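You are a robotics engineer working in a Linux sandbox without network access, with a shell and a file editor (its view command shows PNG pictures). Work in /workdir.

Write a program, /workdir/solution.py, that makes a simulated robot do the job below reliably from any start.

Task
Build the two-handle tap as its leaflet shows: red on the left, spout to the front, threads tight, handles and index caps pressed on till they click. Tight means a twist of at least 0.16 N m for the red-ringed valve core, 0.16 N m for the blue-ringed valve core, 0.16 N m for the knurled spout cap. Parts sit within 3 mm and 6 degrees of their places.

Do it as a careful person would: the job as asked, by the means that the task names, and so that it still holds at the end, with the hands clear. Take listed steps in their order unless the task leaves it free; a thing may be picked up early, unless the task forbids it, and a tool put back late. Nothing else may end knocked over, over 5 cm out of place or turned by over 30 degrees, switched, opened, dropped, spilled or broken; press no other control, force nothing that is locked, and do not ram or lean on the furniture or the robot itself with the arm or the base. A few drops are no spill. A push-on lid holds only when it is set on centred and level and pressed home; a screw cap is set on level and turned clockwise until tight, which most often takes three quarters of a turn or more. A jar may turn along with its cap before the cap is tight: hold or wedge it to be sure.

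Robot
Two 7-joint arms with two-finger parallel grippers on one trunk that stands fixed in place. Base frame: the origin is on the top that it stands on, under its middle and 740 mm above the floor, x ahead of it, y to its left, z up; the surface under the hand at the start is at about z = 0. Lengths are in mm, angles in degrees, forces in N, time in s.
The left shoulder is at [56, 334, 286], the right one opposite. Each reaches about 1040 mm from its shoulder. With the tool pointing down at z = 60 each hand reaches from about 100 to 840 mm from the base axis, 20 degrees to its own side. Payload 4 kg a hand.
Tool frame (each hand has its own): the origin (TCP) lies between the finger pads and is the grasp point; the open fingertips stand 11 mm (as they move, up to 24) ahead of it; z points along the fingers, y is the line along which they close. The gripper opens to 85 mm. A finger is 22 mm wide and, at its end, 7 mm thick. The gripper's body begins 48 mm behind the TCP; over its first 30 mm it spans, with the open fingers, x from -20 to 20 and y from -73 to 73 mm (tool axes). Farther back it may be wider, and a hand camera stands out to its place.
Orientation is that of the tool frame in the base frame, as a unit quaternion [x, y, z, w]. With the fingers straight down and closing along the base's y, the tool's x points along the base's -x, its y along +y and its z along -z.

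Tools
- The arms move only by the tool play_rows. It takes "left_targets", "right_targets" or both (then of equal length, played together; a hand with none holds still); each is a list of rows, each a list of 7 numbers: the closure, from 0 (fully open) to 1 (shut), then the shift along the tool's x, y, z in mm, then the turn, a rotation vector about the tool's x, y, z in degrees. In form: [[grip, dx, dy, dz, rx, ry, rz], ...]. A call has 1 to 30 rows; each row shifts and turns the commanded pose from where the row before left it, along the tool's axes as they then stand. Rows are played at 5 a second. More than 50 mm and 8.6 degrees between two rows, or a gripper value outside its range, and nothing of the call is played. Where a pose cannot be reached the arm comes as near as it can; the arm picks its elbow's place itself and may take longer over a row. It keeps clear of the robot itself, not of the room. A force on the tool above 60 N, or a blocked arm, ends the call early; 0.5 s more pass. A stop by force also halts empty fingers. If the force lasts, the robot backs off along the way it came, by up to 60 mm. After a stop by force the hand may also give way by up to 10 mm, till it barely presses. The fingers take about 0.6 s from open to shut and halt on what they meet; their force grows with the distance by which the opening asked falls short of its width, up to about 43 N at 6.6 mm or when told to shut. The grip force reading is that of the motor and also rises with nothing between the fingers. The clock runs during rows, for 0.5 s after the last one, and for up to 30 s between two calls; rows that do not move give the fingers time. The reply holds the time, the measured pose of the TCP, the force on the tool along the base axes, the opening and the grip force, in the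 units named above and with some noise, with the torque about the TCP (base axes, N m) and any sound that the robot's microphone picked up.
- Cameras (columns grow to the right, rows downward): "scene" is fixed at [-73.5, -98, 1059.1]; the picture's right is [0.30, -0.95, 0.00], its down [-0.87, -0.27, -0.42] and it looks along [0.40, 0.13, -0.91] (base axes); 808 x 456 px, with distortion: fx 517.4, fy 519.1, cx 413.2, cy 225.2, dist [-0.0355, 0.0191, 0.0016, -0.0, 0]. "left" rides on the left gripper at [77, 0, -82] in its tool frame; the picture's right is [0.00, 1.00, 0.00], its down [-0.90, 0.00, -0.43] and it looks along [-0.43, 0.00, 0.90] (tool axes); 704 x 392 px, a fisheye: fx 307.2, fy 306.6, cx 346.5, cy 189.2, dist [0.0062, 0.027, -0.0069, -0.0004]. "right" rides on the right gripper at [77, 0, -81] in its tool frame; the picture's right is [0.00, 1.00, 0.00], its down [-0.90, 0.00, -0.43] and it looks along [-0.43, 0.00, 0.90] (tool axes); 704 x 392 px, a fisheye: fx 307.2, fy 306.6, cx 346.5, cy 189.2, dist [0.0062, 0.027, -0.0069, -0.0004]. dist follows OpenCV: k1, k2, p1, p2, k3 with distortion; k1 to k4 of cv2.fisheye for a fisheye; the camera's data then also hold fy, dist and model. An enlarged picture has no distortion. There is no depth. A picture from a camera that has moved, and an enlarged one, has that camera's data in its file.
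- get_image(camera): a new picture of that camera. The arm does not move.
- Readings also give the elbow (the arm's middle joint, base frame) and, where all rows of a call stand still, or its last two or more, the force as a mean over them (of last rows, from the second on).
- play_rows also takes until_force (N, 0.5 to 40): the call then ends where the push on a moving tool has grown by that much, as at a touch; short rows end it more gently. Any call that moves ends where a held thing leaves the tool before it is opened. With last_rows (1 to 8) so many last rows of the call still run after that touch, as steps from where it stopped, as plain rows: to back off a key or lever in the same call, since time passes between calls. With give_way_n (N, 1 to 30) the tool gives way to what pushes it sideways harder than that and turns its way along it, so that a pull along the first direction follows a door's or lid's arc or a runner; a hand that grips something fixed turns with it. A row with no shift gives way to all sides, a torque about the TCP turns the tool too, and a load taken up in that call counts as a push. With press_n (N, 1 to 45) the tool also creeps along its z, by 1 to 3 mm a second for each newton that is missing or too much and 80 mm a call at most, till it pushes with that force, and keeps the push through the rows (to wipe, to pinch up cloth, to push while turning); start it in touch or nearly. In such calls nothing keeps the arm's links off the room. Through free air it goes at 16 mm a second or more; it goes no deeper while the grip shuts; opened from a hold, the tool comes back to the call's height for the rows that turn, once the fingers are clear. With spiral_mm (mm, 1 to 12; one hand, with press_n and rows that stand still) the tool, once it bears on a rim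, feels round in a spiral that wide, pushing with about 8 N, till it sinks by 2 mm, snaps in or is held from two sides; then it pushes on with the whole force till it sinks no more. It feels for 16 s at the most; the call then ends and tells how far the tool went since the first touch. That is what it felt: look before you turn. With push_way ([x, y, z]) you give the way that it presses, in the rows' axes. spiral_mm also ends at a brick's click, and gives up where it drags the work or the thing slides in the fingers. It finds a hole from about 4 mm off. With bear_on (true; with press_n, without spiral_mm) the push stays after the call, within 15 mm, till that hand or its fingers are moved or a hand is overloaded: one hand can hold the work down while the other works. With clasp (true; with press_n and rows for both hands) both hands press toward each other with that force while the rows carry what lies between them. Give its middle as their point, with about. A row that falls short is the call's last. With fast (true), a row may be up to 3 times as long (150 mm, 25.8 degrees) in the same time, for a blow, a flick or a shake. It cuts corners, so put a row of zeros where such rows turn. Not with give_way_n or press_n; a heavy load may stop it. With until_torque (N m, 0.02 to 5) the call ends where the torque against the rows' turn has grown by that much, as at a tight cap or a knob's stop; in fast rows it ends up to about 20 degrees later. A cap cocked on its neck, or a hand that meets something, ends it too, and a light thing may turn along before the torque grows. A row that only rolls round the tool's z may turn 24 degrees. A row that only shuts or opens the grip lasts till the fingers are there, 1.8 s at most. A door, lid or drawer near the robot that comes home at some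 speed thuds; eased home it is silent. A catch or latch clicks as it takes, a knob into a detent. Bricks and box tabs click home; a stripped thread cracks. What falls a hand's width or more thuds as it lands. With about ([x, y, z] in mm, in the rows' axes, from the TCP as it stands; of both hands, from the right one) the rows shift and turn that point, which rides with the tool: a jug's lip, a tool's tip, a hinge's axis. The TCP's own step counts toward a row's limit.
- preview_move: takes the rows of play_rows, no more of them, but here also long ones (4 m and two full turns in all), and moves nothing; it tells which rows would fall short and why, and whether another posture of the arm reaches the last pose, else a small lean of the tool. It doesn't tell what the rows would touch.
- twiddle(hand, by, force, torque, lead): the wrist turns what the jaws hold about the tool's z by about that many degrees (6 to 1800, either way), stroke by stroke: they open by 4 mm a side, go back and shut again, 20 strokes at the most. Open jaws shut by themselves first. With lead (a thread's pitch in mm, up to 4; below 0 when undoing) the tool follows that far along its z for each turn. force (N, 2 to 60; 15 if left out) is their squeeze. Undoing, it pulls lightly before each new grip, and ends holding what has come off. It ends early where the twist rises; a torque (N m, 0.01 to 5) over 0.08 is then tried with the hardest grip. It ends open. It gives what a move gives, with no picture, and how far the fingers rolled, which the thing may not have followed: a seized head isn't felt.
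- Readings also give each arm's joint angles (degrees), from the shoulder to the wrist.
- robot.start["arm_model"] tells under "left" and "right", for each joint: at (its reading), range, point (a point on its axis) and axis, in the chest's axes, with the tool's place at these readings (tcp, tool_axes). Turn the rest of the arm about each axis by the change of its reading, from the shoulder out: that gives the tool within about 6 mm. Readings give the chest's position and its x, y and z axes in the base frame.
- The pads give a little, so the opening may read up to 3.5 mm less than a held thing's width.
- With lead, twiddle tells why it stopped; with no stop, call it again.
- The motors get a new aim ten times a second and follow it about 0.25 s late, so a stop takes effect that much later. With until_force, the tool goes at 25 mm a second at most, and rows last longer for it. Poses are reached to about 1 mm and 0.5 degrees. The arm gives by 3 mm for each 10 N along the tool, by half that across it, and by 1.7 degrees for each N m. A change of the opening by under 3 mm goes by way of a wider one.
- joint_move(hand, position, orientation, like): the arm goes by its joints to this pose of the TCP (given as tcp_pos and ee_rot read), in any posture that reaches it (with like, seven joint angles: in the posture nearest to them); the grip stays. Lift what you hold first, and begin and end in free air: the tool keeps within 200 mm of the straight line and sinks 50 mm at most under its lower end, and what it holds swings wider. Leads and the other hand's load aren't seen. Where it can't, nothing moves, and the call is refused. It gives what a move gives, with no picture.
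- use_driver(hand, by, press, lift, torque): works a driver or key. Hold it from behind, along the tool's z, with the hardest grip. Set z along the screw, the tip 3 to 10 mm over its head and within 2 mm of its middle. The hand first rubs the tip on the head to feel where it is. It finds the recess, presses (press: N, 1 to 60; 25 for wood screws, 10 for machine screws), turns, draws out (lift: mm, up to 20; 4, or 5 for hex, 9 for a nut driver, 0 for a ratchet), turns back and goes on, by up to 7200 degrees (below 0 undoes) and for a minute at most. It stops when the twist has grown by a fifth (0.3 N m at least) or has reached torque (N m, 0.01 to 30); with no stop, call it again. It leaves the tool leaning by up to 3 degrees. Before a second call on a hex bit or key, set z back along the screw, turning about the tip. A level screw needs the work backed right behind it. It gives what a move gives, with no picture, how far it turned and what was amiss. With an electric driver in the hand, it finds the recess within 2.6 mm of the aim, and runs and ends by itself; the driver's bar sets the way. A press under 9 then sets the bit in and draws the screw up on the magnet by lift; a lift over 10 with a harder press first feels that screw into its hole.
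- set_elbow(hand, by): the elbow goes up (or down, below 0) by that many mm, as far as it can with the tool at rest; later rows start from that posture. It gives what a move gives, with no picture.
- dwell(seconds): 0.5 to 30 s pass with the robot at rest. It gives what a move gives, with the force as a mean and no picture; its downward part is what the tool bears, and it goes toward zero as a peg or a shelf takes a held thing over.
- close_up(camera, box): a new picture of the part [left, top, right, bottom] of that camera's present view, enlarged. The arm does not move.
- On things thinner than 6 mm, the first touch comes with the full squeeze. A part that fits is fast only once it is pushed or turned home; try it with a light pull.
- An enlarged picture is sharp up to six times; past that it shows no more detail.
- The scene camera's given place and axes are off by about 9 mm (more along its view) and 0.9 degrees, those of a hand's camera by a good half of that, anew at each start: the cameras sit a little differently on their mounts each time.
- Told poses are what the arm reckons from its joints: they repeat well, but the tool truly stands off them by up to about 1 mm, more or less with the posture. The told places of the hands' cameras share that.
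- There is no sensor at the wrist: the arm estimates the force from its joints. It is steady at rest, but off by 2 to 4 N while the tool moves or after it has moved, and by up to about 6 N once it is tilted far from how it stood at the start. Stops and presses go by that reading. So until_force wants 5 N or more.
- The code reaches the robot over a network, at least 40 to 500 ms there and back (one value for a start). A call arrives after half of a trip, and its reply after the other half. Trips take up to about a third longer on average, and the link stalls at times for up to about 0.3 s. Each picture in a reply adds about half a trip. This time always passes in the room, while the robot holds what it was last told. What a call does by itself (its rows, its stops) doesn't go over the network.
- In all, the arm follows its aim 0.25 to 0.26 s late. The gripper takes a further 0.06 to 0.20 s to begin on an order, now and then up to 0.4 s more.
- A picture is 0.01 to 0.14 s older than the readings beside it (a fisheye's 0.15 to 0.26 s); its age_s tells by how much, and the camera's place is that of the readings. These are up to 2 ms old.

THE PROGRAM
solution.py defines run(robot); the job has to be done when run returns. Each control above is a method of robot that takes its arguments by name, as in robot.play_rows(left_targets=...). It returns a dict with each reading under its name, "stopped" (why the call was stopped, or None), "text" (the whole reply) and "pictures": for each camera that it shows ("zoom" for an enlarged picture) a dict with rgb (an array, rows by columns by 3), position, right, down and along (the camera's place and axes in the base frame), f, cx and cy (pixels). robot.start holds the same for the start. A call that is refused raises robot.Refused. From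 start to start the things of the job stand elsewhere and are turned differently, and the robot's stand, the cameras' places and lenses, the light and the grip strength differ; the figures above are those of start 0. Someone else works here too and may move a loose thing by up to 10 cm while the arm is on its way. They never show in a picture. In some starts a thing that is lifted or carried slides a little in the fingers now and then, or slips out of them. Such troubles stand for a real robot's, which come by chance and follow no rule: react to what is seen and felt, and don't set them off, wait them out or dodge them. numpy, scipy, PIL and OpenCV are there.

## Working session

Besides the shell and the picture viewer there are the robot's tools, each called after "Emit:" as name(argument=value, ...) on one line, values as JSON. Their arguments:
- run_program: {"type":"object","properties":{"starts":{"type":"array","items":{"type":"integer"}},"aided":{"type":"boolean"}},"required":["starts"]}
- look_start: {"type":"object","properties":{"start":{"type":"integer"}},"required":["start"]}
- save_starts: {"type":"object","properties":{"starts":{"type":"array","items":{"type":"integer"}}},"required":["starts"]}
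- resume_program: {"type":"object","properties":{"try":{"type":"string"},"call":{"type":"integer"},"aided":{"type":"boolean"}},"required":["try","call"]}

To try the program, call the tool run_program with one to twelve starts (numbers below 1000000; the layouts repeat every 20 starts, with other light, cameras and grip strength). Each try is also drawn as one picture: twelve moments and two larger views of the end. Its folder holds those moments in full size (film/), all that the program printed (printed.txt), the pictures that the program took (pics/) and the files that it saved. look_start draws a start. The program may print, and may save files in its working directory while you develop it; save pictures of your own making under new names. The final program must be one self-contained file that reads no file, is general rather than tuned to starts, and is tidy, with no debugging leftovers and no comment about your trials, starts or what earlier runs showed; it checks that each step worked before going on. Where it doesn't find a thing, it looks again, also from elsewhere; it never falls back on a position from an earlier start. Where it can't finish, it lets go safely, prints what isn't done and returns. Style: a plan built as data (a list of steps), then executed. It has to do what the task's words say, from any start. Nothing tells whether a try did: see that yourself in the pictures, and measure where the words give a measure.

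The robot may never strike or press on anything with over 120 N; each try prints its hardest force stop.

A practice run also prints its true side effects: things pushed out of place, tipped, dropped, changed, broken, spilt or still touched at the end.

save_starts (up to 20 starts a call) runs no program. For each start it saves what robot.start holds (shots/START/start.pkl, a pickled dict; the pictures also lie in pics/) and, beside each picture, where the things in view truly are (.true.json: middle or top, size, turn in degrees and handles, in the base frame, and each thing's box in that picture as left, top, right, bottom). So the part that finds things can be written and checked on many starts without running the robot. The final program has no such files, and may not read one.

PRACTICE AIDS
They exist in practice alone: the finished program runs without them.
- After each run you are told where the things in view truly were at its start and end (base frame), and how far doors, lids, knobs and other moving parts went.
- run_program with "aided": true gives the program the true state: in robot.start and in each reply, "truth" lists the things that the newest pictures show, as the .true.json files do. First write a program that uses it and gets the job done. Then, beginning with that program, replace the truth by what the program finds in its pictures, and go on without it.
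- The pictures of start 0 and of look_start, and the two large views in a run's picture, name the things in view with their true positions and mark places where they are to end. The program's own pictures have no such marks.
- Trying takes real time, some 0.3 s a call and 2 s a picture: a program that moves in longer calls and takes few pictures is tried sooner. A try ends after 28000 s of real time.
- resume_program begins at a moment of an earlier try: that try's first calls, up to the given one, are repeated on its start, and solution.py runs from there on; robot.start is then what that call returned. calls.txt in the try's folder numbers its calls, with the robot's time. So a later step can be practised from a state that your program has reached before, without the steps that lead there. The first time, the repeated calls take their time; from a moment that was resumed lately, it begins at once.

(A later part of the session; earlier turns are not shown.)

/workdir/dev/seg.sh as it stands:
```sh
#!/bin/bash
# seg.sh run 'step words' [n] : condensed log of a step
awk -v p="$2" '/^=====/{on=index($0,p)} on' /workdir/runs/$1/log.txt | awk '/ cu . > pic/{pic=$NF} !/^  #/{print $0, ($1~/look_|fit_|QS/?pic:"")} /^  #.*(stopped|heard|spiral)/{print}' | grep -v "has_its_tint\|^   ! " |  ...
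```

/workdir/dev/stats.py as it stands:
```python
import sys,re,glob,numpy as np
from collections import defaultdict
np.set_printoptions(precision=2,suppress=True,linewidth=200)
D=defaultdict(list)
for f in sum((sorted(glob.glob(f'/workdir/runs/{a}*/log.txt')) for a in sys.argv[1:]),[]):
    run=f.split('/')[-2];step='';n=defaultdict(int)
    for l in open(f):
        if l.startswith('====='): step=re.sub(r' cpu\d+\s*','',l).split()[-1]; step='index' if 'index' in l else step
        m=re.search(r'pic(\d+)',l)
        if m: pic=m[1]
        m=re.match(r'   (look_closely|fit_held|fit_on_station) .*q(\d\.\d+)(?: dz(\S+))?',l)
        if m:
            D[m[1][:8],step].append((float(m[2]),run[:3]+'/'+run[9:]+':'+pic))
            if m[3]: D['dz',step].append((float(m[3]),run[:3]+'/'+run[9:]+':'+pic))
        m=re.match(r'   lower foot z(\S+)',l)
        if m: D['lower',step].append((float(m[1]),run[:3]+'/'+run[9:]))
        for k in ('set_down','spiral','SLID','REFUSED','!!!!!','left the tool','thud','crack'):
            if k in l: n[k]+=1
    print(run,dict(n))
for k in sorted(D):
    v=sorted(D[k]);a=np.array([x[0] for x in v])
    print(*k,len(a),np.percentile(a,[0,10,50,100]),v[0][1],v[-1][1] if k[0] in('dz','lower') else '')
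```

Emit:
run_program(starts=[102,108,1019,1074,1028,1010,1063,1076,1077,1040,1039], aided=true)

```text
start 102: the program ran to its end; ended at 1246 s after 467 calls; force stops 0; side effects: none; picture: runs/028_start102/film.png
truly, at the start (base frame, mm): valve seat middle [331.0, 74.0, 7.0], turned 149.0 degrees; chrome shroud middle [92.0, 18.0, 22.0], turned -95.0 degrees; valve seat middle [234.0, -92.0, 7.0], turned 31.0 degrees; chrome shroud middle [209.0, -205.0, 22.0], turned 122.0 degrees; slide ring middle [424.0, 87.0, 10.0], turned -88.0 degrees; swivel spout middle [453.0, -385.0, 40.0], turned 1.0 degrees; red-ringed valve core middle [227.0, 15.0, 23.0], turned 155.0 degrees; red-ringed cross handle middle [410.0, 249.0, 12.0], turned -8.0 degrees; red index cap middle [224.0, 132.0, 8.0], turned 144.0 degrees; blue-ringed valve core middle [157.0, -30.0, 23.0], turned -156.0 degrees; blue-ringed cross handle middle [294.0, -364.0, 12.0], turned 111.0 degrees; blue index cap middle [198.0, -360.0, 8.0], turned -75.0 degrees; knurled spout cap middle [512.0, 171.0, 10.0], turned -125.0 degrees; ring rest middle [424.0, 87.0, 4.0], turned -88.0 degrees; two-handle tap leaflet middle [625.0, -130.0, 133.0], turned -92.0 degrees
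truly, at the end (base frame, mm): valve seat middle [355.0, -27.0, 51.0], turned 128.0 degrees; chrome shroud middle [356.0, -172.0, 66.0], turned 9.0 degrees; valve seat middle [355.0, -171.0, 51.0], turned 22.0 degrees; chrome shroud middle [355.0, -28.0, 66.0], turned 137.0 degrees; slide ring middle [355.0, -100.0, 55.0], turned 150.0 degrees; swivel spout middle [295.0, -101.0, 95.0], turned -89.0 degrees; red-ringed valve core middle [355.0, -28.0, 81.0], turned 171.0 degrees; red-ringed cross handle middle [355.0, -28.0, 102.0], turned 0.0 degrees; red index cap middle [355.0, -28.0, 117.0], turned 137.0 degrees; blue-ringed valve core middle [355.0, -172.0, 81.0], turned -126.0 degrees; blue-ringed cross handle middle [355.0, -172.0, 102.0], turned 180.0 degrees; blue index cap middle [355.0, -172.0, 117.0], turned -28.0 degrees; knurled spout cap middle [355.0, -100.0, 115.0], turned -162.0 degrees
put on the spout: the right hand did not arrive: stopped (right hand): the held thing left the tool; the commanded pose is now the
press in the red index cap: the red index cap is not rightly between the fingers
The tap is built.

start 108: the program ran to its end; ended at 992 s after 349 calls; force stops 0; side effects: none; picture: runs/028_start108/film.png
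truly, at the start (base frame, mm): valve seat middle [218.0, 115.0, 7.0], turned 113.0 degrees; chrome shroud middle [454.0, 208.0, 22.0], turned 93.0 degrees; valve seat middle [521.0, -412.0, 7.0], turned 34.0 degrees; chrome shroud middle [217.0, -111.0, 22.0], turned -169.0 degrees; slide ring middle [437.0, 126.0, 10.0], turned -73.0 degrees; swivel spout middle [455.0, -359.0, 40.0], turned 0.0 degrees; red-ringed valve core middle [361.0, 338.0, 23.0], turned -24.0 degrees; red-ringed cross handle middle [352.0, 236.0, 12.0], turned -117.0 degrees; red index cap middle [239.0, 198.0, 8.0], turned -153.0 degrees; blue-ringed valve core middle [308.0, -284.0, 23.0], turned -110.0 degrees; blue-ringed cross handle middle [350.0, -436.0, 12.0], turned -67.0 degrees; blue index cap middle [251.0, -334.0, 8.0], turned -5.0 degrees; knurled spout cap middle [353.0, 90.0, 10.0], turned -79.0 degrees; ring rest middle [437.0, 126.0, 4.0], turned -73.0 degrees; two-handle tap leaflet middle [602.0, -121.0, 133.0], turned -94.0 degrees
truly, at the end (base frame, mm): valve seat middle [355.0, -28.0, 51.0], turned 119.0 degrees; chrome shroud middle [356.0, -172.0, 66.0], turned 44.0 degrees; valve seat middle [356.0, -172.0, 51.0], turned 65.0 degrees; chrome shroud middle [355.0, -28.0, 66.0], turned -179.0 degrees; slide ring middle [355.0, -100.0, 55.0], turned -116.0 degrees; swivel spout middle [295.0, -100.0, 95.0], turned -90.0 degrees; red-ringed valve core middle [355.0, -28.0, 81.0], turned -71.0 degrees; red-ringed cross handle middle [355.0, -28.0, 102.0], turned -90.0 degrees; red index cap middle [355.0, -28.0, 117.0], turned -175.0 degrees; blue-ringed valve core middle [355.0, -172.0, 81.0], turned -85.0 degrees; blue-ringed cross handle middle [355.0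, -172.0, 102.0], turned 0.0 degrees; blue index cap middle [355.0, -172.0, 117.0], turned 10.0 degrees; knurled spout cap middle [355.0, -100.0, 115.0], turned -93.0 degrees
put on the slide ring: the slide ring is not rightly between the fingers
The tap is built.

start 1019: the program ran to its end; ended at 1540 s after 525 calls; force stops 0; side effects: none; picture: runs/028_start1019/film.png
truly, at the start (base frame, mm): valve seat middle [58.0, 62.0, 7.0], turned 18.0 degrees; chrome shroud middle [169.0, 465.0, 22.0], turned 155.0 degrees; valve seat middle [300.0, -188.0, 7.0], turned 147.0 degrees; chrome shroud middle [5.0, -116.0, 22.0], turned -12.0 degrees; slide ring middle [308.0, 263.0, 10.0], turned -99.0 degrees; swivel spout middle [355.0, -259.0, 40.0], turned 0.0 degrees; red-ringed valve core middle [345.0, -15.0, 23.0], turned 52.0 degrees; red-ringed cross handle middle [281.0, 378.0, 12.0], turned -79.0 degrees; red index cap middle [208.0, 302.0, 8.0], turned 54.0 degrees; blue-ringed valve core middle [189.0, 18.0, 23.0], turned 65.0 degrees; blue-ringed cross handle middle [157.0, -199.0, 12.0], turned 76.0 degrees; blue index cap middle [267.0, -384.0, 8.0], turned 33.0 degrees; knurled spout cap middle [451.0, 249.0, 10.0], turned 72.0 degrees; two-handle tap leaflet middle [502.0, -17.0, 133.0], turned -87.0 degrees; ring rest middle [308.0, 263.0, 4.0], turned -99.0 degrees
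truly, at the end (base frame, mm): chrome shroud middle [255.0, -72.0, 66.0], turned 159.0 degrees; valve seat middle [255.0, -72.0, 51.0], turned 174.0 degrees; chrome shroud middle [255.0, 71.0, 66.0], turned 38.0 degrees; slide ring middle [255.0, 0.0, 55.0], turned 146.0 degrees; swivel spout middle [195.0, 0.0, 95.0], turned -90.0 degrees; red-ringed valve core middle [255.0, 72.0, 81.0], turned 67.0 degrees; red-ringed cross handle middle [255.0, 72.0, 102.0], turned -90.0 degrees; red index cap middle [255.0, 72.0, 117.0], turned -8.0 degrees; blue-ringed valve core middle [255.0, -72.0, 81.0], turned 121.0 degrees; blue-ringed cross handle middle [255.0, -72.0, 102.0], turned 90.0 degrees; blue index cap middle [255.0, -72.0, 117.0], turned 48.0 degrees; knurled spout cap middle [255.0, 0.0, 115.0], turned 73.0 degrees
put on the right shroud: the chrome shroud is not rightly between the fingers
put on the spout: the right hand did not arrive: stopped (right hand): the held thing left the tool; the commanded pose is now the
The tap is built.

start 1074: the program ran to its end; ended at 1258 s after 415 calls; force stops 0; side effects: none; picture: runs/028_start1074/film.png
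truly, at the start (base frame, mm): valve seat middle [539.0, 409.0, 7.0], turned -131.0 degrees; chrome shroud middle [270.0, 131.0, 22.0], turned -10.0 degrees; valve seat middle [371.0, -134.0, 7.0], turned 144.0 degrees; chrome shroud middle [225.0, -39.0, 22.0], turned 167.0 degrees; slide ring middle [422.0, 220.0, 10.0], turned -87.0 degrees; swivel spout middle [512.0, -265.0, 40.0], turned -154.0 degrees; red-ringed valve core middle [448.0, 14.0, 23.0], turned -111.0 degrees; red-ringed cross handle middle [377.0, 349.0, 12.0], turned -59.0 degrees; red index cap middle [159.0, 344.0, 8.0], turned -152.0 degrees; blue-ringed valve core middle [448.0, -137.0, 23.0], turned 117.0 degrees; blue-ringed cross handle middle [341.0, -222.0, 12.0], turned -119.0 degrees; blue index cap middle [310.0, -289.0, 8.0], turned -79.0 degrees; knurled spout cap middle [576.0, 321.0, 10.0], turned -78.0 degrees; two-handle tap leaflet middle [616.0, 57.0, 133.0], turned -90.0 degrees; ring rest middle [422.0, 220.0, 4.0], turned -87.0 degrees
truly, at the end (base frame, mm): valve seat middle [354.0, -22.0, 51.0], turned 169.0 degrees; chrome shroud middle [355.0, 122.0, 66.0], turned -27.0 degrees; valve seat middle [355.0, 122.0, 51.0], turned 169.0 degrees; chrome shroud middle [355.0, -22.0, 66.0], turned -178.0 degrees; slide ring middle [355.0, 50.0, 55.0], turned -150.0 degrees; swivel spout middle [295.0, 51.0, 95.0], turned -91.0 degrees; red-ringed valve core middle [355.0, 122.0, 81.0], turned -112.0 degrees; red-ringed cross handle middle [355.0, 122.0, 102.0], turned -90.0 degrees; red index cap middle [355.0, 122.0, 117.0], turned 97.0 degrees; blue-ringed valve core middle [355.0, -22.0, 81.0], turned 142.0 degrees; blue-ringed cross handle middle [355.0, -22.0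, 102.0], turned -90.0 degrees; blue index cap middle [355.0, -22.0, 117.0], turned -34.0 degrees; knurled spout cap middle [355.0, 50.0, 115.0], turned 164.0 degrees
put a seat into the left cup: the valve seat is not where it was
screw on the spout cap: the knurled spout cap has shifted between the fingers
The tap is built.

start 1028: the program ran to its end; ended at 1054 s after 340 calls; force stops 0; side effects: none; picture: runs/028_start1028/film.png
truly, at the start (base frame, mm): valve seat middle [218.0, 115.0, 7.0], turned 113.0 degrees; chrome shroud middle [454.0, 208.0, 22.0], turned 93.0 degrees; valve seat middle [521.0, -412.0, 7.0], turned 34.0 degrees; chrome shroud middle [217.0, -111.0, 22.0], turned -169.0 degrees; slide ring middle [437.0, 126.0, 10.0], turned -73.0 degrees; swivel spout middle [455.0, -359.0, 40.0], turned 0.0 degrees; red-ringed valve core middle [361.0, 338.0, 23.0], turned -24.0 degrees; red-ringed cross handle middle [352.0, 236.0, 12.0], turned -117.0 degrees; red index cap middle [239.0, 198.0, 8.0], turned -153.0 degrees; blue-ringed valve core middle [308.0, -284.0, 23.0], turned -110.0 degrees; blue-ringed cross handle middle [350.0, -436.0, 12.0], turned -67.0 degrees; blue index cap middle [251.0, -334.0, 8.0], turned -5.0 degrees; knurled spout cap middle [353.0, 90.0, 10.0], turned -79.0 degrees; ring rest middle [437.0, 126.0, 4.0], turned -73.0 degrees; two-handle tap leaflet middle [602.0, -121.0, 133.0], turned -94.0 degrees
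truly, at the end (base frame, mm): valve seat middle [355.0, -28.0, 51.0], turned 151.0 degrees; chrome shroud middle [355.0, -172.0, 66.0], turned 77.0 degrees; valve seat middle [355.0, -172.0, 51.0], turned 53.0 degrees; chrome shroud middle [355.0, -28.0, 66.0], turned 177.0 degrees; slide ring middle [355.0, -100.0, 55.0], turned -93.0 degrees; swivel spout middle [295.0, -99.0, 95.0], turned -91.0 degrees; red-ringed valve core middle [355.0, -28.0, 81.0], turned -81.0 degrees; red-ringed cross handle middle [355.0, -28.0, 102.0], turned -90.0 degrees; red index cap middle [355.0, -28.0, 117.0], turned -180.0 degrees; blue-ringed valve core middle [355.0, -172.0, 81.0], turned -94.0 degrees; blue-ringed cross handle middle [355.0, -172.0, 102.0], turned 0.0 degrees; blue index cap middle [355.0, -172.0, 118.0], turned 10.0 degrees; knurled spout cap middle [355.0, -100.0, 115.0], turned -96.0 degrees
The tap is built.

start 1010: the program ran to its end; ended at 1563 s after 543 calls; force stops 0; side effects: none; picture: runs/028_start1010/film.png
truly, at the start (base frame, mm): valve seat middle [249.0, -59.0, 7.0], turned -119.0 degrees; chrome shroud middle [197.0, -183.0, 22.0], turned 160.0 degrees; valve seat middle [430.0, -249.0, 7.0], turned -73.0 degrees; chrome shroud middle [203.0, -288.0, 22.0], turned -57.0 degrees; slide ring middle [473.0, 67.0, 10.0], turned -87.0 degrees; swivel spout middle [450.0, -407.0, 40.0], turned 21.0 degrees; red-ringed valve core middle [285.0, 145.0, 23.0], turned -172.0 degrees; red-ringed cross handle middle [353.0, 247.0, 12.0], turned -71.0 degrees; red index cap middle [217.0, 239.0, 8.0], turned 90.0 degrees; blue-ringed valve core middle [274.0, -269.0, 23.0], turned 16.0 degrees; blue-ringed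 cross handle middle [345.0, -383.0, 12.0], turned -67.0 degrees; blue index cap middle [275.0, -488.0, 8.0], turned -56.0 degrees; knurled spout cap middle [481.0, 253.0, 10.0], turned 78.0 degrees; two-handle tap leaflet middle [633.0, -13.0, 133.0], turned -90.0 degrees; ring rest middle [473.0, 67.0, 4.0], turned -87.0 degrees
truly, at the end (base frame, mm): valve seat middle [355.0, -28.0, 51.0], turned -160.0 degrees; chrome shroud middle [356.0, -28.0, 66.0], turned 179.0 degrees; valve seat middle [355.0, -172.0, 51.0], turned -72.0 degrees; chrome shroud middle [356.0, -172.0, 66.0], turned -68.0 degrees; slide ring middle [355.0, -100.0, 55.0], turned -67.0 degrees; swivel spout middle [295.0, -100.0, 95.0], turned -90.0 degrees; red-ringed valve core middle [355.0, -28.0, 81.0], turned 173.0 degrees; red-ringed cross handle middle [355.0, -28.0, 102.0], turned -90.0 degrees; red index cap middle [355.0, -28.0, 117.0], turned 60.0 degrees; blue-ringed valve core middle [355.0, -172.0, 81.0], turned 37.0 degrees; blue-ringed cross handle middle [355.0, -172.0, 102.0], turned 0.0 degrees; blue index cap middle [355.0, -172.0, 117.0], turned 8.0 degrees; knurled spout cap middle [355.0, -100.0, 115.0], turned 20.0 degrees
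put on the right shroud: the chrome shroud is not rightly between the fingers
put on the right shroud: the chrome shroud is not rightly between the fingers
screw on the spout cap: the knurled spout cap is not where it was
press on the blue handle: the right hand did not arrive: stopped (right hand): the held thing left the tool; the commanded pose is
The tap is built.

start 1063: the program ran to its end; ended at 1247 s after 425 calls; force stops 0; side effects: none; picture: runs/028_start1063/film.png
truly, at the start (base frame, mm): valve seat middle [276.0, 136.0, 7.0], turned 125.0 degrees; chrome shroud middle [361.0, 258.0, 22.0], turned 109.0 degrees; valve seat middle [129.0, -120.0, 7.0], turned 146.0 degrees; chrome shroud middle [351.0, 34.0, 22.0], turned 85.0 degrees; slide ring middle [258.0, 213.0, 10.0], turned -94.0 degrees; swivel spout middle [364.0, -303.0, 40.0], turned 11.0 degrees; red-ringed valve core middle [161.0, 91.0, 23.0], turned 6.0 degrees; red-ringed cross handle middle [155.0, 221.0, 12.0], turned -59.0 degrees; red index cap middle [305.0, 335.0, 8.0], turned 85.0 degrees; blue-ringed valve core middle [474.0, -320.0, 23.0], turned 56.0 degrees; blue-ringed cross handle middle [221.0, -303.0, 12.0], turned 23.0 degrees; blue index cap middle [287.0, -435.0, 8.0], turned 79.0 degrees; knurled spout cap middle [444.0, 267.0, 10.0], turned -133.0 degrees; two-handle tap leaflet middle [524.0, -50.0, 133.0], turned -90.0 degrees; ring rest middle [258.0, 213.0, 4.0], turned -94.0 degrees
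truly, at the end (base frame, mm): valve seat middle [254.0, 22.0, 51.0], turned 88.0 degrees; chrome shroud middle [255.0, -121.0, 66.0], turned 84.0 degrees; valve seat middle [255.0, -122.0, 51.0], turned 156.0 degrees; chrome shroud middle [255.0, 22.0, 66.0], turned 62.0 degrees; slide ring middle [255.0, -50.0, 55.0], turned -107.0 degrees; swivel spout middle [195.0, -50.0, 95.0], turned -90.0 degrees; red-ringed valve core middle [255.0, 22.0, 81.0], turned 11.0 degrees; red-ringed cross handle middle [255.0, 22.0, 102.0], turned 0.0 degrees; red index cap middle [305.0, 335.0, 8.0], turned 85.0 degrees; blue-ringed valve core middle [255.0, -122.0, 81.0], turned 115.0 degrees; blue-ringed cross handle middle [220.0, -302.0, 12.0], turned 24.0 degrees; blue index cap middle [287.0, -435.0, 8.0], turned 79.0 degrees; knurled spout cap middle [255.0, -50.0, 115.0], turned 168.0 degrees
put on the right shroud: the chrome shroud is not where it was
press on the blue handle: the blue-ringed cross handle is not rightly between the fingers
press on the blue handle: the blue-ringed cross handle is not rightly between the fingers
press on the blue handle: the blue-ringed cross handle is not rightly between the fingers
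press on the blue handle: the blue-ringed cross handle is not rightly between the fingers
press on the blue handle: the blue-ringed cross handle is not rightly between the fingers
press on the blue handle: the blue-ringed cross handle is not rightly between the fingers
press on the blue handle: the blue-ringed cross handle is not rightly between the fingers
press on the blue handle: the blue-ringed cross handle is not rightly between the fingers
press on the blue handle: the blue-ringed cross handle is not rightly between the fingers
Not done: press on the blue handle; press in the red index cap; press in the blue index cap; see that the spout is still to the fr

start 1076: the program ran to its end; ended at 1212 s after 405 calls; force stops 0; side effects: none; picture: runs/028_start1076/film.png
truly, at the start (base frame, mm): valve seat middle [239.0, 106.0, 7.0], turned 38.0 degrees; chrome shroud middle [219.0, -56.0, 22.0], turned 155.0 degrees; valve seat middle [201.0, -298.0, 7.0], turned -50.0 degrees; chrome shroud middle [144.0, 54.0, 22.0], turned 75.0 degrees; slide ring middle [437.0, 212.0, 10.0], turned -92.0 degrees; swivel spout middle [434.0, -190.0, 40.0], turned -5.0 degrees; red-ringed valve core middle [191.0, 305.0, 23.0], turned -116.0 degrees; red-ringed cross handle middle [288.0, 223.0, 12.0], turned -64.0 degrees; red index cap middle [256.0, 306.0, 8.0], turned -90.0 degrees; blue-ringed valve core middle [335.0, -398.0, 23.0], turned -15.0 degrees; blue-ringed cross handle middle [292.0, -179.0, 12.0], turned -38.0 degrees; blue index cap middle [385.0, -313.0, 8.0], turned -17.0 degrees; knurled spout cap middle [423.0, 295.0, 10.0], turned -43.0 degrees; two-handle tap leaflet middle [596.0, -18.0, 133.0], turned -91.0 degrees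; ring rest middle [437.0, 212.0, 4.0], turned -92.0 degrees
truly, at the end (base frame, mm): valve seat middle [355.0, 73.0, 51.0], turned 28.0 degrees; chrome shroud middle [355.0, 73.0, 66.0], turned 140.0 degrees; valve seat middle [355.0, -72.0, 51.0], turned -15.0 degrees; chrome shroud middle [355.0, -72.0, 66.0], turned 34.0 degrees; slide ring middle [355.0, 0.0, 55.0], turned -150.0 degrees; swivel spout middle [295.0, -1.0, 95.0], turned -89.0 degrees; red-ringed valve core middle [355.0, 72.0, 81.0], turned -162.0 degrees; red-ringed cross handle middle [355.0, 72.0, 102.0], turned -90.0 degrees; red index cap middle [355.0, 72.0, 117.0], turned -105.0 degrees; blue-ringed valve core middle [355.0, -72.0, 81.0], turned 49.0 degrees; blue-ringed cross handle middle [355.0, -72.0, 102.0], turned 0.0 degrees; blue index cap middle [355.0, -72.0, 117.0], turned 27.0 degrees; knurled spout cap middle [355.0, 0.0, 115.0], turned -84.0 degrees
screw on the spout cap: the knurled spout cap is not where it was
The tap is built.

start 1077: the program ran to its end; ended at 1458 s after 470 calls; force stops 0; side effects: none; picture: runs/028_start1077/film.png
truly, at the start (base frame, mm): valve seat middle [247.0, 86.0, 7.0], turned -80.0 degrees; chrome shroud middle [455.0, -2.0, 22.0], turned 65.0 degrees; valve seat middle [242.0, -338.0, 7.0], turned 174.0 degrees; chrome shroud middle [263.0, -210.0, 22.0], turned 170.0 degrees; slide ring middle [427.0, 139.0, 10.0], turned -69.0 degrees; swivel spout middle [474.0, -355.0, 40.0], turned -4.0 degrees; red-ringed valve core middle [575.0, 263.0, 23.0], turned 87.0 degrees; red-ringed cross handle middle [340.0, 211.0, 12.0], turned -72.0 degrees; red index cap middle [327.0, 290.0, 8.0], turned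 160.0 degrees; blue-ringed valve core middle [228.0, -84.0, 23.0], turned -98.0 degrees; blue-ringed cross handle middle [349.0, -300.0, 12.0], turned -16.0 degrees; blue index cap middle [281.0, -379.0, 8.0], turned -97.0 degrees; knurled spout cap middle [461.0, 218.0, 10.0], turned -177.0 degrees; two-handle tap leaflet middle [615.0, -80.0, 133.0], turned -91.0 degrees; ring rest middle [427.0, 139.0, 4.0], turned -69.0 degrees
truly, at the end (base frame, mm): valve seat middle [355.0, -28.0, 51.0], turned -108.0 degrees; chrome shroud middle [355.0, -29.0, 66.0], turned 11.0 degrees; valve seat middle [355.0, -172.0, 51.0], turned -168.0 degrees; chrome shroud middle [355.0, -173.0, 66.0], turned 170.0 degrees; slide ring middle [355.0, -100.0, 55.0], turned -43.0 degrees; swivel spout middle [295.0, -99.0, 95.0], turned -90.0 degrees; red-ringed valve core middle [355.0, -28.0, 81.0], turned 41.0 degrees; red-ringed cross handle middle [355.0, -28.0, 102.0], turned -90.0 degrees; red index cap middle [355.0, -28.0, 117.0], turned 115.0 degrees; blue-ringed valve core middle [355.0, -172.0, 81.0], turned 118.0 degrees; blue-ringed cross handle middle [355.0, -172.0, 102.0], turned 0.0 degrees; blue index cap middle [355.0, -172.0, 117.0], turned -52.0 degrees; knurled spout cap middle [355.0, -100.0, 115.0], turned 138.0 degrees
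screw in the blue core: the blue-ringed valve core is not where it was
screw in the blue core: the left hand did not arrive: stopped (left hand): the held thing left the tool; the commanded pose is now
The tap is built.

start 1040: the program ran to its end; ended at 1092 s after 354 calls; force stops 0; side effects: none; picture: runs/028_start1040/film.png
truly, at the start (base frame, mm): valve seat middle [195.0, 223.0, 7.0], turned 28.0 degrees; chrome shroud middle [295.0, 173.0, 22.0], turned -102.0 degrees; valve seat middle [397.0, -365.0, 7.0], turned 7.0 degrees; chrome shroud middle [340.0, -359.0, 22.0], turned -21.0 degrees; slide ring middle [445.0, 195.0, 10.0], turned -85.0 degrees; swivel spout middle [441.0, -204.0, 40.0], turned 2.0 degrees; red-ringed valve core middle [284.0, 275.0, 23.0], turned -145.0 degrees; red-ringed cross handle middle [477.0, 278.0, 12.0], turned -92.0 degrees; red index cap middle [179.0, 286.0, 8.0], turned -51.0 degrees; blue-ringed valve core middle [268.0, -101.0, 23.0], turned -110.0 degrees; blue-ringed cross handle middle [367.0, -263.0, 12.0], turned -96.0 degrees; blue index cap middle [246.0, -360.0, 8.0], turned -115.0 degrees; knurled spout cap middle [349.0, 245.0, 10.0], turned -82.0 degrees; two-handle tap leaflet middle [598.0, 2.0, 133.0], turned -89.0 degrees; ring rest middle [445.0, 195.0, 4.0], turned -85.0 degrees
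truly, at the end (base frame, mm): valve seat middle [355.0, 73.0, 51.0], turned 10.0 degrees; chrome shroud middle [355.0, 72.0, 66.0], turned -111.0 degrees; valve seat middle [354.0, -72.0, 51.0], turned 54.0 degrees; chrome shroud middle [355.0, -72.0, 66.0], turned 24.0 degrees; slide ring middle [355.0, 0.0, 55.0], turned -164.0 degrees; swivel spout middle [295.0, 0.0, 95.0], turned -90.0 degrees; red-ringed valve core middle [355.0, 72.0, 81.0], turned -156.0 degrees; red-ringed cross handle middle [355.0, 72.0, 102.0], turned -180.0 degrees; red index cap middle [355.0, 72.0, 117.0], turned -73.0 degrees; blue-ringed valve core middle [355.0, -72.0, 81.0], turned -113.0 degrees; blue-ringed cross handle middle [355.0, -72.0, 102.0], turned -90.0 degrees; blue index cap middle [355.0, -72.0, 117.0], turned -100.0 degrees; knurled spout cap middle [355.0, 0.0, 115.0], turned -117.0 degrees
The tap is built.

start 1039: the program ran to its end; ended at 1296 s after 453 calls; force stops 0; side effects: none; picture: runs/028_start1039/film.png
truly, at the start (base frame, mm): valve seat middle [58.0, 62.0, 7.0], turned 18.0 degrees; chrome shroud middle [169.0, 465.0, 22.0], turned 155.0 degrees; valve seat middle [300.0, -189.0, 7.0], turned 146.0 degrees; chrome shroud middle [5.0, -116.0, 22.0], turned -12.0 degrees; slide ring middle [308.0, 263.0, 10.0], turned -99.0 degrees; swivel spout middle [355.0, -259.0, 40.0], turned 0.0 degrees; red-ringed valve core middle [345.0, -16.0, 23.0], turned 52.0 degrees; red-ringed cross handle middle [281.0, 378.0, 12.0], turned -79.0 degrees; red index cap middle [208.0, 302.0, 8.0], turned 54.0 degrees; blue-ringed valve core middle [189.0, 18.0, 23.0], turned 65.0 degrees; blue-ringed cross handle middle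 [157.0, -199.0, 12.0], turned 76.0 degrees; blue index cap middle [267.0, -384.0, 8.0], turned 33.0 degrees; knurled spout cap middle [452.0, 248.0, 10.0], turned 72.0 degrees; two-handle tap leaflet middle [502.0, -17.0, 133.0], turned -87.0 degrees; ring rest middle [308.0, 263.0, 4.0], turned -99.0 degrees
truly, at the end (base frame, mm): chrome shroud middle [255.0, -72.0, 66.0], turned 115.0 degrees; valve seat middle [255.0, -72.0, 51.0], turned 177.0 degrees; chrome shroud middle [255.0, 72.0, 66.0], turned 43.0 degrees; slide ring middle [255.0, 0.0, 55.0], turned -135.0 degrees; swivel spout middle [195.0, 0.0, 95.0], turned -90.0 degrees; red-ringed valve core middle [255.0, 72.0, 81.0], turned 69.0 degrees; red-ringed cross handle middle [255.0, 72.0, 102.0], turned -90.0 degrees; red index cap middle [255.0, 72.0, 117.0], turned -11.0 degrees; blue-ringed valve core middle [255.0, -72.0, 81.0], turned 57.0 degrees; blue-ringed cross handle middle [255.0, -72.0, 102.0], turned 90.0 degrees; blue index cap middle [255.0, -72.0, 117.0], turned 62.0 degrees; knurled spout cap middle [255.0, 0.0, 115.0], turned 72.0 degrees
put on the left shroud: the chrome shroud is not where it was
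The tap is built.
```

```bash
cd /workdir; awk '/^=====/{on=index($0,"press on the blue handle")} on' runs/028_start1063/log.txt | head -50 | cut -c1-190
```

```text
===== press on the blue handle cpu137
   choose_grasp left [226.5,-305.8,27.4] yaw-22 pitch-0 sw0 cost28 gap49.5 pinch[-7.0,0,13.4] cpu0.7
  #323 rows l 1x[0.4,0,0,0] > t1062 p[495.4,237.3,649.7] F[0.2,-2.6,2.2] T0.27 o49.2
  #324 jm r > t1066 p[495.3,-237.5,649.9] F[0.5,0.4,1.1] T-0.03 o85.2 q[14,8,4,38,-2,104,1]
  #325 jm l > t1070 p[298.2,-48.5,330.0] F[0,-0.4,0.8] T0.09 o49.2 q[57,19,-1,79,0,82,-36]
  #326 jm l > t1072 p[227.0,-306.1,139.5] F[0.6,-0.4,2.1] T0.02 o49.2 q[75,57,-1,46,1,78,-53]
  #327 cu l > pic93
   look_closely blue-ringed cross handle [220.0,-300.9,0] yaw23 tilt0 s0.82 q0.78 cpu0.6
   choose_grasp left [226.5,-303.5,27.4] yaw-22 pitch-0 sw0 cost25 gap49.5 pinch[-7.0,0,13.4] cpu0.5
  #328 jm l > t1075 p[227.7,-303.4,139.8] F[-1.4,0.9,-0.5] T0.06 o49.2 q[75,56,-1,47,1,77,-54]
  #329 rows l 17x[0.4,0,0,4.9] until_force=9 > t1079 p[226.9,-303.6,56.5] F[0.1,-1.0,0.1] T0.13 o49.2
  #330 cu l > pic94
   look_closely blue-ringed cross handle [219.7,-301.2,0] yaw23 tilt0 s0.82 q0.78 cpu0.4
  #331 rows l 7x[0.4,0,0,4.3] until_force=9 > t1083 p[226.5,-304.0,27.0] F[0.3,-0.2,1.0] T0.15 o49.2
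  #332 rows l 1x[1.0,0,0,0] > t1085 p[226.5,-303.8,26.7] F[0.6,-0.1,2.2] T0.12 o46.4
!!!!! Trouble while trying to press on the blue handle: the blue-ringed cross handle is not rightly between the fingers
  #333 rows l 1x[0.3,0,0,0] > t1086 p[226.4,-303.8,26.7] F[0.3,0.4,1.8] T0.12 o56.8
  #334 rows l 6x[0.3,0,0,-18.7] > t1088 p[226.1,-303.7,139.4] F[0.6,-1.3,0.8] T-0.03 o56.8
  #335 rows l 1x[0,0,0,0] > t1089 p[226.0,-303.8,139.1] F[1.5,-2.2,2.5] T0.01 o85.2
   choose_grasp left [226.3,-303.7,27.4] yaw-22 pitch-0 sw0 cost26 gap49.5 pinch[-7.0,0,13.4] cpu0.5
  #336 rows l 1x[0.4,0,0,0] > t1091 p[226.1,-303.8,139.2] F[1.6,-2.1,1.1] T0.02 o49.2
  #337 jm l > t1092 p[226.2,-303.8,140.0] F[0.3,-1.7,1.1] T0.04 o49.2 q[75,56,-1,47,1,77,-54]
  #338 cu l > pic95
   look_closely blue-ringed cross handle [220.0,-300.8,0] yaw23 tilt0 s0.82 q0.77 cpu0.4
   choose_grasp left [226.6,-303.4,27.4] yaw-22 pitch-0 sw0 cost25 gap49.5 pinch[-7.0,0,13.4] cpu0.3
  #339 jm l > t1094 p[226.2,-303.8,140.0] F[-0.1,-1.3,0.4] T0.03 o49.2 q[75,56,-1,47,1,77,-54]
  #340 rows l 17x[0.4,0,0,4.9] until_force=9 > t1098 p[226.7,-303.4,56.7] F[-1.7,-2.1,3.6] T0.22 o49.2
  #341 cu l > pic96
   look_closely blue-ringed cross handle [219.8,-300.9,0] yaw24 tilt0 s0.82 q0.77 cpu0.4
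  #342 rows l 7x[0.4,0,0,4.3] until_force=9 > t1101 p[226.5,-303.4,26.2] F[-0.8,0,1.0] T0.08 o49.2
  #343 rows l 1x[1.0,0,0,0] > t1103 p[226.6,-303.3,26.9] F[-0.5,0.5,2.2] T0.07 o46.4
!!!!! Trouble while trying to press on the blue handle: the blue-ringed cross handle is not rightly between the fingers
  #344 rows l 1x[0.3,0,0,0] > t1104 p[226.6,-303.3,26.9] F[-0.7,0,2.3] T0.07 o56.8
  #345 rows l 6x[0.3,0,0,-18.8] > t1106 p[226.5,-303.7,140.2] F[-0.4,1.6,0] T0.07 o56.8
  #346 rows l 1x[0,0,0,0] > t1108 p[226.5,-303.7,140.0] F[1.3,0.5,-0.3] T0.08 o84.8
   choose_grasp left [226.3,-303.5,27.4] yaw-21 pitch-0 sw0 cost26 gap49.5 pinch[-7.0,0,13.4] cpu0.5
  #347 rows l 1x[0.4,0,0,0] > t1109 p[226.5,-303.7,140.0] F[0.9,1.0,0.6] T0.08 o50.0
  #348 jm l > t1110 p[226.5,-303.7,140.0] F[0.2,-2.1,1.6] T0.12 o50.0 q[75,56,-1,47,1,77,-54]
  #349 cu l > pic97
   look_closely blue-ringed cross handle [219.9,-300.5,0] yaw24 tilt0 s0.82 q0.79 cpu0.6
   choose_grasp left [226.4,-303.0,27.4] yaw-21 pitch-0 sw0 cost25 gap49.5 pinch[-7.0,0,13.4] cpu0.5
  #350 jm l > t1113 p[226.5,-303.7,140.0] F[0.7,-1.5,0.8] T0.09 o50.0 q[75,56,-1,47,1,77,-54]
  #351 rows l 17x[0.4,0,0,4.9] until_force=9 > t1117 p[226.3,-303.4,57.5] F[1.0,0.3,0.5] T0.11 o50.0
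  #352 cu l > pic98
   look_closely blue-ringed cross handle [219.9,-300.6,0] yaw24 tilt0 s0.82 q0.74 cpu0.6
  #353 rows l 7x[0.4,0,0,4.3] until_force=9 > t1120 p[226.0,-303.3,26.6] F[-0.6,-2.5,3.1] T0.19 o50.0
  #354 rows l 1x[1.0,0,0,0] > t1122 p[226.2,-303.2,27.0] F[0,-1.4,-0.3] T0.19 o46.4
!!!!! Trouble while trying to press on the blue handle: the blue-ringed cross handle is not rightly between the fingers
  #355 rows l 1x[0.3,0,0,0] > t1123 p[226.2,-303.2,26.9] F[-0.2,-1.0,0] T0.16 o56.8
  #356 rows l 6x[0.3,0,0,-18.8] > t1125 p[226.5,-303.0,140.0] F[0.6,-2.3,1.4] T0.15 o56.8
```

```bash
cd /workdir; python dev/stats.py 028 | cut -c1-150
```

```text
028_start1010 {'set_down': 2, 'left the tool': 4, '!!!!!': 5, 'thud': 1}
028_start1019 {'set_down': 6, 'SLID': 2, 'left the tool': 3, '!!!!!': 3, 'REFUSED': 2}
028_start102 {'set_down': 3, 'left the tool': 2, 'thud': 2, '!!!!!': 3}
028_start1028 {'!!!!!': 1}
028_start1039 {'set_down': 5, '!!!!!': 2}
028_start1040 {'SLID': 1, 'set_down': 1, '!!!!!': 1}
028_start1063 {'SLID': 3, '!!!!!': 11, 'spiral': 1, 'set_down': 1}
028_start1074 {'!!!!!': 3, 'SLID': 2, 'set_down': 2}
028_start1076 {'set_down': 2, '!!!!!': 2}
028_start1077 {'!!!!!': 3, 'left the tool': 2, 'thud': 1, 'REFUSED': 1, 'set_down': 2}
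028_start108 {'SLID': 2, '!!!!!': 2}
dz cap 17 [-3.3 -2.7  0.1  3.6] 028/1076:67 028/1076:69
dz core 29 [-4.7  -2.94  0.    4.3 ] 028/1077:42 028/1077:41
dz cup 25 [-1.9  -0.98  0.5  18.6 ] 028/108:33 028/1074:29
dz front 21 [-3.  -1.3 -0.2  2.3] 028/102:130 028/1010:173
dz handle 24 [-2.1  -1.02 -0.15  1.6 ] 028/1010:142 028/1063:92
dz index 23 [-3.4  -2.52  0.2   2.  ] 028/102:100 028/1028:78
dz ring 11 [-2.8 -2.8 -0.7  2.6] 028/1028:53 028/1010:104
dz shroud 37 [-1.3  -0.24  0.8   5.1 ] 028/108:49 028/1010:52
dz spout 17 [-2.6  -2.04 -0.6   0.6 ] 028/102:59 028/108:57
fit_held cap 13 [0.69 0.7  0.75 0.81] 028/1028:61 
fit_held core 25 [0.74 0.76 0.83 0.91] 028/1040:36 
fit_held cup 25 [0.87 0.88 0.93 0.99] 028/1074:49 
fit_held handle 25 [0.86 0.87 0.9  0.93] 028/1010:163 
fit_held index 30 [0.62 0.72 0.78 0.85] 028/102:121 
fit_held ring 11 [0.74 0.8  0.86 0.9 ] 028/1010:103 
fit_held shroud 31 [0.67 0.72 0.81 0.86] 028/1019:52 
fit_held spout 12 [0.59 0.7  0.81 0.87] 028/108:56 
fit_on_s cap 17 [0.28 0.3  0.69 0.74] 028/1076:68 
fit_on_s core 29 [0.17 0.33 0.73 0.84] 028/1077:42 
fit_on_s cup 25 [0.42 0.63 0.86 0.93] 028/1074:30 
fit_on_s front 21 [0.52 0.54 0.64 0.7 ] 028/102:130 
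fit_on_s handle 24 [0.2  0.33 0.64 0.74] 028/1010:143 
fit_on_s index 23 [0.35 0.39 0.68 0.82] 028/102:102 
fit_on_s ring 11 [0.48 0.5  0.56 0.65] 028/1039:80 
fit_on_s shroud 37 [0.17 0.2  0.57 0.78] 028/1010:53 
fit_on_s spout 17 [0.22 0.26 0.62 0.71] 028/1019:92 
look_clo cap 26 [0.67 0.69 0.76 0.88] 028/1010:133 
look_clo core 51 [0.69 0.75 0.8  0.94] 028/108:35 
look_clo cup 51 [0.89 0.9  0.94 0.97] 028/102:27 
look_clo handle 70 [0.64 0.73 0.78 0.85] 028/1010:137 
look_clo index 58 [0.58 0.73 0.82 0.94] 028/102:120 
look_clo ring 22 [0.8  0.82 0.87 0.92] 028/108:50 
look_clo shroud 64 [0.6  0.66 0.78 0.92] 028/102:47 
look_clo spout 26 [0.56 0.61 0.67 0.74] 028/1063:77 
lower cap 11 [110.  110.  110.4 110.7] 028/1019 028/1040
lower core 22 [61.9  62.01 62.5  63.1 ] 028/1074 028/1040
lower cup 22 [65.3  65.5  65.85 66.6 ] 028/1076 028/1010
lower handle 21 [89.7 90.  90.6 91.3] 028/1039 028/108
lower index 20 [108.6  108.79 109.2  111.8 ] 028/1074 028/108
lower ring 10 [54.1  54.19 54.75 55.5 ] 028/1040 028/1074
lower shroud 22 [41.   43.61 44.   44.3 ] 028/1063 028/102
lower spout 11 [55.9 56.  56.6 56.9] 028/108 028/1010
```

```bash
cd /workdir; for a in "102:red index" "108:slide ring" "1019:right shroud" "1010:right shroud" "1010:spout cap" "1076:spout cap"; do echo "== $a"; dev/seg.sh 028_start${a%%:*} "${a#*:}" 60 120 | grep -v "^choose_grasp\|^fit_held\|^HELD" | head -16; done; grep -h REFUSED runs/028*/log.txt | cut -c1-30,330-520
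```

```text
== 102:red index
===== press in the red index cap 
look_closely red index cap [223.8,132.5,0] yaw0 tilt0 s1.06 q0.73 pic98
look_closely red index cap [223.7,132.1,0] yaw-0 tilt0 s1.06 q0.61 pic99
#362 rows l 6x[1.0,0,0,-18.0] > t1068 p[223.6,131.9,140.5] F[1.4,0.1,-1.0] T-0.12 o0.0 heard: thud
!!!!!  the red index cap is not rightly between the fingers 
MOVED red index cap -> [268.0, 170.0, 8.0] yaw 143.0 tilt 0 
fit_on_station red index cap [355.1,-26.7,104.6] yaw0 tilt0.0 q0.36 dz-3.4 pic100
fit_on_station red index cap [355.6,-27.5,105.0] yaw0 tilt0.0 q0.37 dz-3.0 pic101
fit_on_station red index cap [355.2,-27.5,104.8] yaw0 tilt0.0 q0.35 dz-3.2 pic102
take_stock blue index cap [197.1,-358.5,0] yaw-0 tilt0 s1.05; red index cap [268.0,171.1,0] yaw-9 tilt0 s1.04 
look_closely red index cap [268.1,169.9,0] yaw-9 tilt0 s1.04 q0.70 pic119
look_closely red index cap [267.8,169.6,0] yaw-0 tilt0 s1.04 q0.58 pic120
#409 rows l 4x[1.0,-0.1,0,3.0] until_force=8 > t1142 p[355.2,-27.3,141.3] F[1.2,1.1,2.0] T-0.05 o19.9 stopped in row 4: 
lower foot z109.4 
#415 rows l 10x[1.0,0,0,0] press_n=20 > t1151 p[354.9,-27.5,148.5] F[-2.6,5.0,19.0] T0.11 o0.0 heard: snap
fit_on_station red index cap [355.2,-27.9,108.2] yaw0 tilt0.0 q0.52 dz0.2 pic122
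== 108:slide ring
===== put on the slide ring 
look_closely slide ring [436.8,127.0,7.0] yaw17 tilt0 s1.00 q0.80 pic50
look_closely slide ring [436.7,126.6,7.0] yaw19 tilt0 s1.00 q0.83 pic51
#189 rows l 21x[1.0,0,0,3.0] until_force=8 > t584 p[355.3,-99.6,120.2] F[-0.3,-0.1,0.9] T-0.02 o20.0 stopped in row 9: T
!!!!!  the slide ring is not rightly between the fingers 
#191 rows l 4x[1.0,-0.2,0,-17.5] until_force=20 > t586 p[355.2,-99.6,120.2] F[-1.1,-0.5,-0.4] T0.42 o20.0 stopped in row
fit_on_station slide ring [355.4,-99.9,51.9] yaw0 tilt0.0 q0.63 dz-0.1 pic53
== 1019:right shroud
===== put on the right shroud 
look_closely chrome shroud [168.5,465.7,0] yaw-3 tilt0 s0.83 q0.82 pic50
look_closely chrome shroud [168.2,465.7,0] yaw-3 tilt0 s0.83 q0.63 pic51
MOVED chrome shroud -> [414.0, 358.0, 22.0] yaw 50.0 tilt 0 
set_down chrome shroud [415.4,361.4,0] yaw-108 tilt0 s1.00 
look_closely chrome shroud [413.2,358.3,0] yaw-107 tilt0 s1.00 q0.88 pic53
look_closely chrome shroud [413.5,358.4,0] yaw-107 tilt0 s1.00 q0.85 pic54
#190 rows l 6x[1.0,0,0,-17.3] > t645 p[413.5,358.3,139.3] F[-0.9,-1.9,0.7] T-0.1 o0.0 stopped in row 6: the held thing l
!!!!!  the chrome shroud is not rightly between the fingers 
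MOVED chrome shroud -> [392.0, 329.0, 21.0] yaw -52.0 tilt 93 
fit_on_station chrome shroud [255.4,-70.0,46.4] yaw1 tilt0.0 q0.25 dz2.4 pic55
fit_on_station chrome shroud [256.7,-71.2,46.4] yaw0 tilt0.0 q0.22 dz2.4 pic56
fit_on_station chrome shroud [256.4,-71.2,47.9] yaw-1 tilt0.0 q0.23 dz3.9 pic57
take_stock blue index cap [268.5,-384.0,0] yaw-0 tilt0 s1.12; red index cap [207.7,301.6,0] yaw0 tilt0 s1.05; slide ring
fit_fallen [403.9,346.9,22.2] yaw54 tilt93.0 q0.61 pic76
look_closely chrome shroud [404.0,347.3,22.2] yaw54 tilt93 s0.61 q0.67 pic77
== 1010:right shroud
===== put on the right shroud 
look_closely chrome shroud [202.9,-288.3,0] yaw8 tilt0 s0.66 q0.73 pic46
look_closely chrome shroud [202.5,-288.6,0] yaw4 tilt0 s0.66 q0.62 pic47
MOVED chrome shroud -> [196.0, -159.0, 22.0] yaw -46.0 tilt 0 
set_down chrome shroud [195.2,-159.5,0] yaw20 tilt0 s1.00 
look_closely chrome shroud [195.2,-159.2,0] yaw-0 tilt0 s1.00 q0.68 pic49
look_closely chrome shroud [195.2,-159.4,0] yaw-1 tilt0 s1.00 q0.66 pic50
#174 rows l 6x[1.0,0,0,-17.2] > t607 p[195.6,-158.9,140.1] F[-1.0,-0.2,0.8] T0.14 o0.0 stopped in row 6: the held thing 
!!!!!  the chrome shroud is not rightly between the fingers 
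MOVED chrome shroud -> [149.0, -229.0, 22.0] yaw -35.0 tilt 180 
fit_on_station chrome shroud [355.0,-170.9,48.5] yaw3 tilt0.0 q0.21 dz4.5 pic51
fit_on_station chrome shroud [355.0,-172.1,49.1] yaw2 tilt0.0 q0.18 dz5.1 pic52
fit_on_station chrome shroud [355.7,-172.0,48.4] yaw0 tilt0.0 q0.17 dz4.4 pic53
take_stock blue index cap [275.3,-488.2,0] yaw0 tilt0 s1.07; red index cap [217.7,238.5,0] yaw-0 tilt0 s1.02; slide ring
look_closely chrome shroud [149.2,-228.9,44.0] yaw-176 tilt180 s0.27 q0.79 pic70
look_closely chrome shroud [149.5,-229.5,44.0] yaw-171 tilt180 s0.27 q0.75 pic71
== 1010:spout cap
===== screw on the spout cap 
look_closely knurled spout cap [480.5,252.4,0] yaw0 tilt0 s0.79 q0.70 pic111
MOVED knurled spout cap -> [451.0, 348.0, 10.0] yaw 77.0 tilt 0 
QS [0.0, 0.0] pic112
!!!!!  the knurled spout cap is not where it was 
fit_on_station knurled spout cap [354.9,-100.3,102.8] yaw0 tilt0.0 q0.32 dz-2.2 pic113
fit_on_station knurled spout cap [354.5,-99.9,102.3] yaw0 tilt0.0 q0.29 dz-2.7 pic114
fit_on_station knurled spout cap [354.4,-100.5,103.1] yaw0 tilt0.0 q0.34 dz-1.9 pic115
take_stock blue index cap [275.3,-488.2,0] yaw-0 tilt0 s1.08; red index cap [217.1,240.2,0] yaw-0 tilt0 s1.02; red handl
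look_closely knurled spout cap [450.8,347.4,0] yaw-1 tilt0 s0.79 q0.82 pic132
look_closely knurled spout cap [451.0,347.1,0] yaw-2 tilt0 s0.79 q0.67 pic133
lower foot z110.1 
#389 twiddle l by=1500 force=25 torque=0.28 lead=1.5 > t1244 p[354.6,-100.1,131.4] F[-1.5,1.3,1.2] T0.19 o48.9 fingers r
#390 twiddle l by=1500 force=25 torque=0.28 lead=1.5 > t1256 p[354.8,-100.1,131.6] F[0.9,0.4,2.4] T0.24 o49.5 fingers ro
fit_on_station knurled spout cap [354.7,-99.8,105.2] yaw0 tilt0.0 q0.70 dz0.2 pic135
== 1076:spout cap
===== screw on the spout cap 
look_closely knurled spout cap [423.3,295.1,0] yaw0 tilt0 s0.76 q0.85 pic65
MOVED knurled spout cap -> [500.0, 311.0, 10.0] yaw -43.0 tilt 0 
QS [0.0, 0.0] pic66
!!!!!  the knurled spout cap is not where it was 
fit_on_station knurled spout cap [354.6,0.3,101.7] yaw0 tilt0.0 q0.30 dz-3.3 pic67
fit_on_station knurled spout cap [354.3,-0.1,102.3] yaw0 tilt0.0 q0.28 dz-2.7 pic68
fit_on_station knurled spout cap [354.4,-1.3,108.6] yaw0 tilt0.0 q0.38 dz3.6 pic69
take_stock blue index cap [385.4,-312.1,0] yaw0 tilt0 s1.10; red index cap [254.7,306.7,0] yaw-0 tilt0 s1.04; red handle
look_closely knurled spout cap [499.9,310.7,0] yaw-0 tilt0 s0.80 q0.88 pic86
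look_closely knurled spout cap [500.2,310.6,0] yaw-0 tilt0 s0.80 q0.77 pic87
lower foot z110.4 
#291 twiddle l by=1500 force=25 torque=0.28 lead=1.5 > t988 p[355.5,-0.4,131.3] F[-0.8,0,-1.0] T-0.01 o49.1 fingers roll
#292 twiddle l by=1500 force=25 torque=0.28 lead=1.5 > t1000 p[355.2,-0.3,131.1] F[-1.0,-0.4,-1.0] T-0.13 o49.1 fingers 
fit_on_station knurled spout cap [354.6,-0.1,104.9] yaw0 tilt0.0 q0.70 dz-0.1 pic89
  # joint_move left {'hand': ' -0.3135757003572195]} REFUSED it found no way there; nothing moved
  # joint_move right {'hand': 81126382584787, -0.013642677134711241]} REFUSED it found no way there; nothing moved
  # joint_move left {'hand': '028, -0.09392275035212541]} REFUSED it found no way there; nothing moved
```

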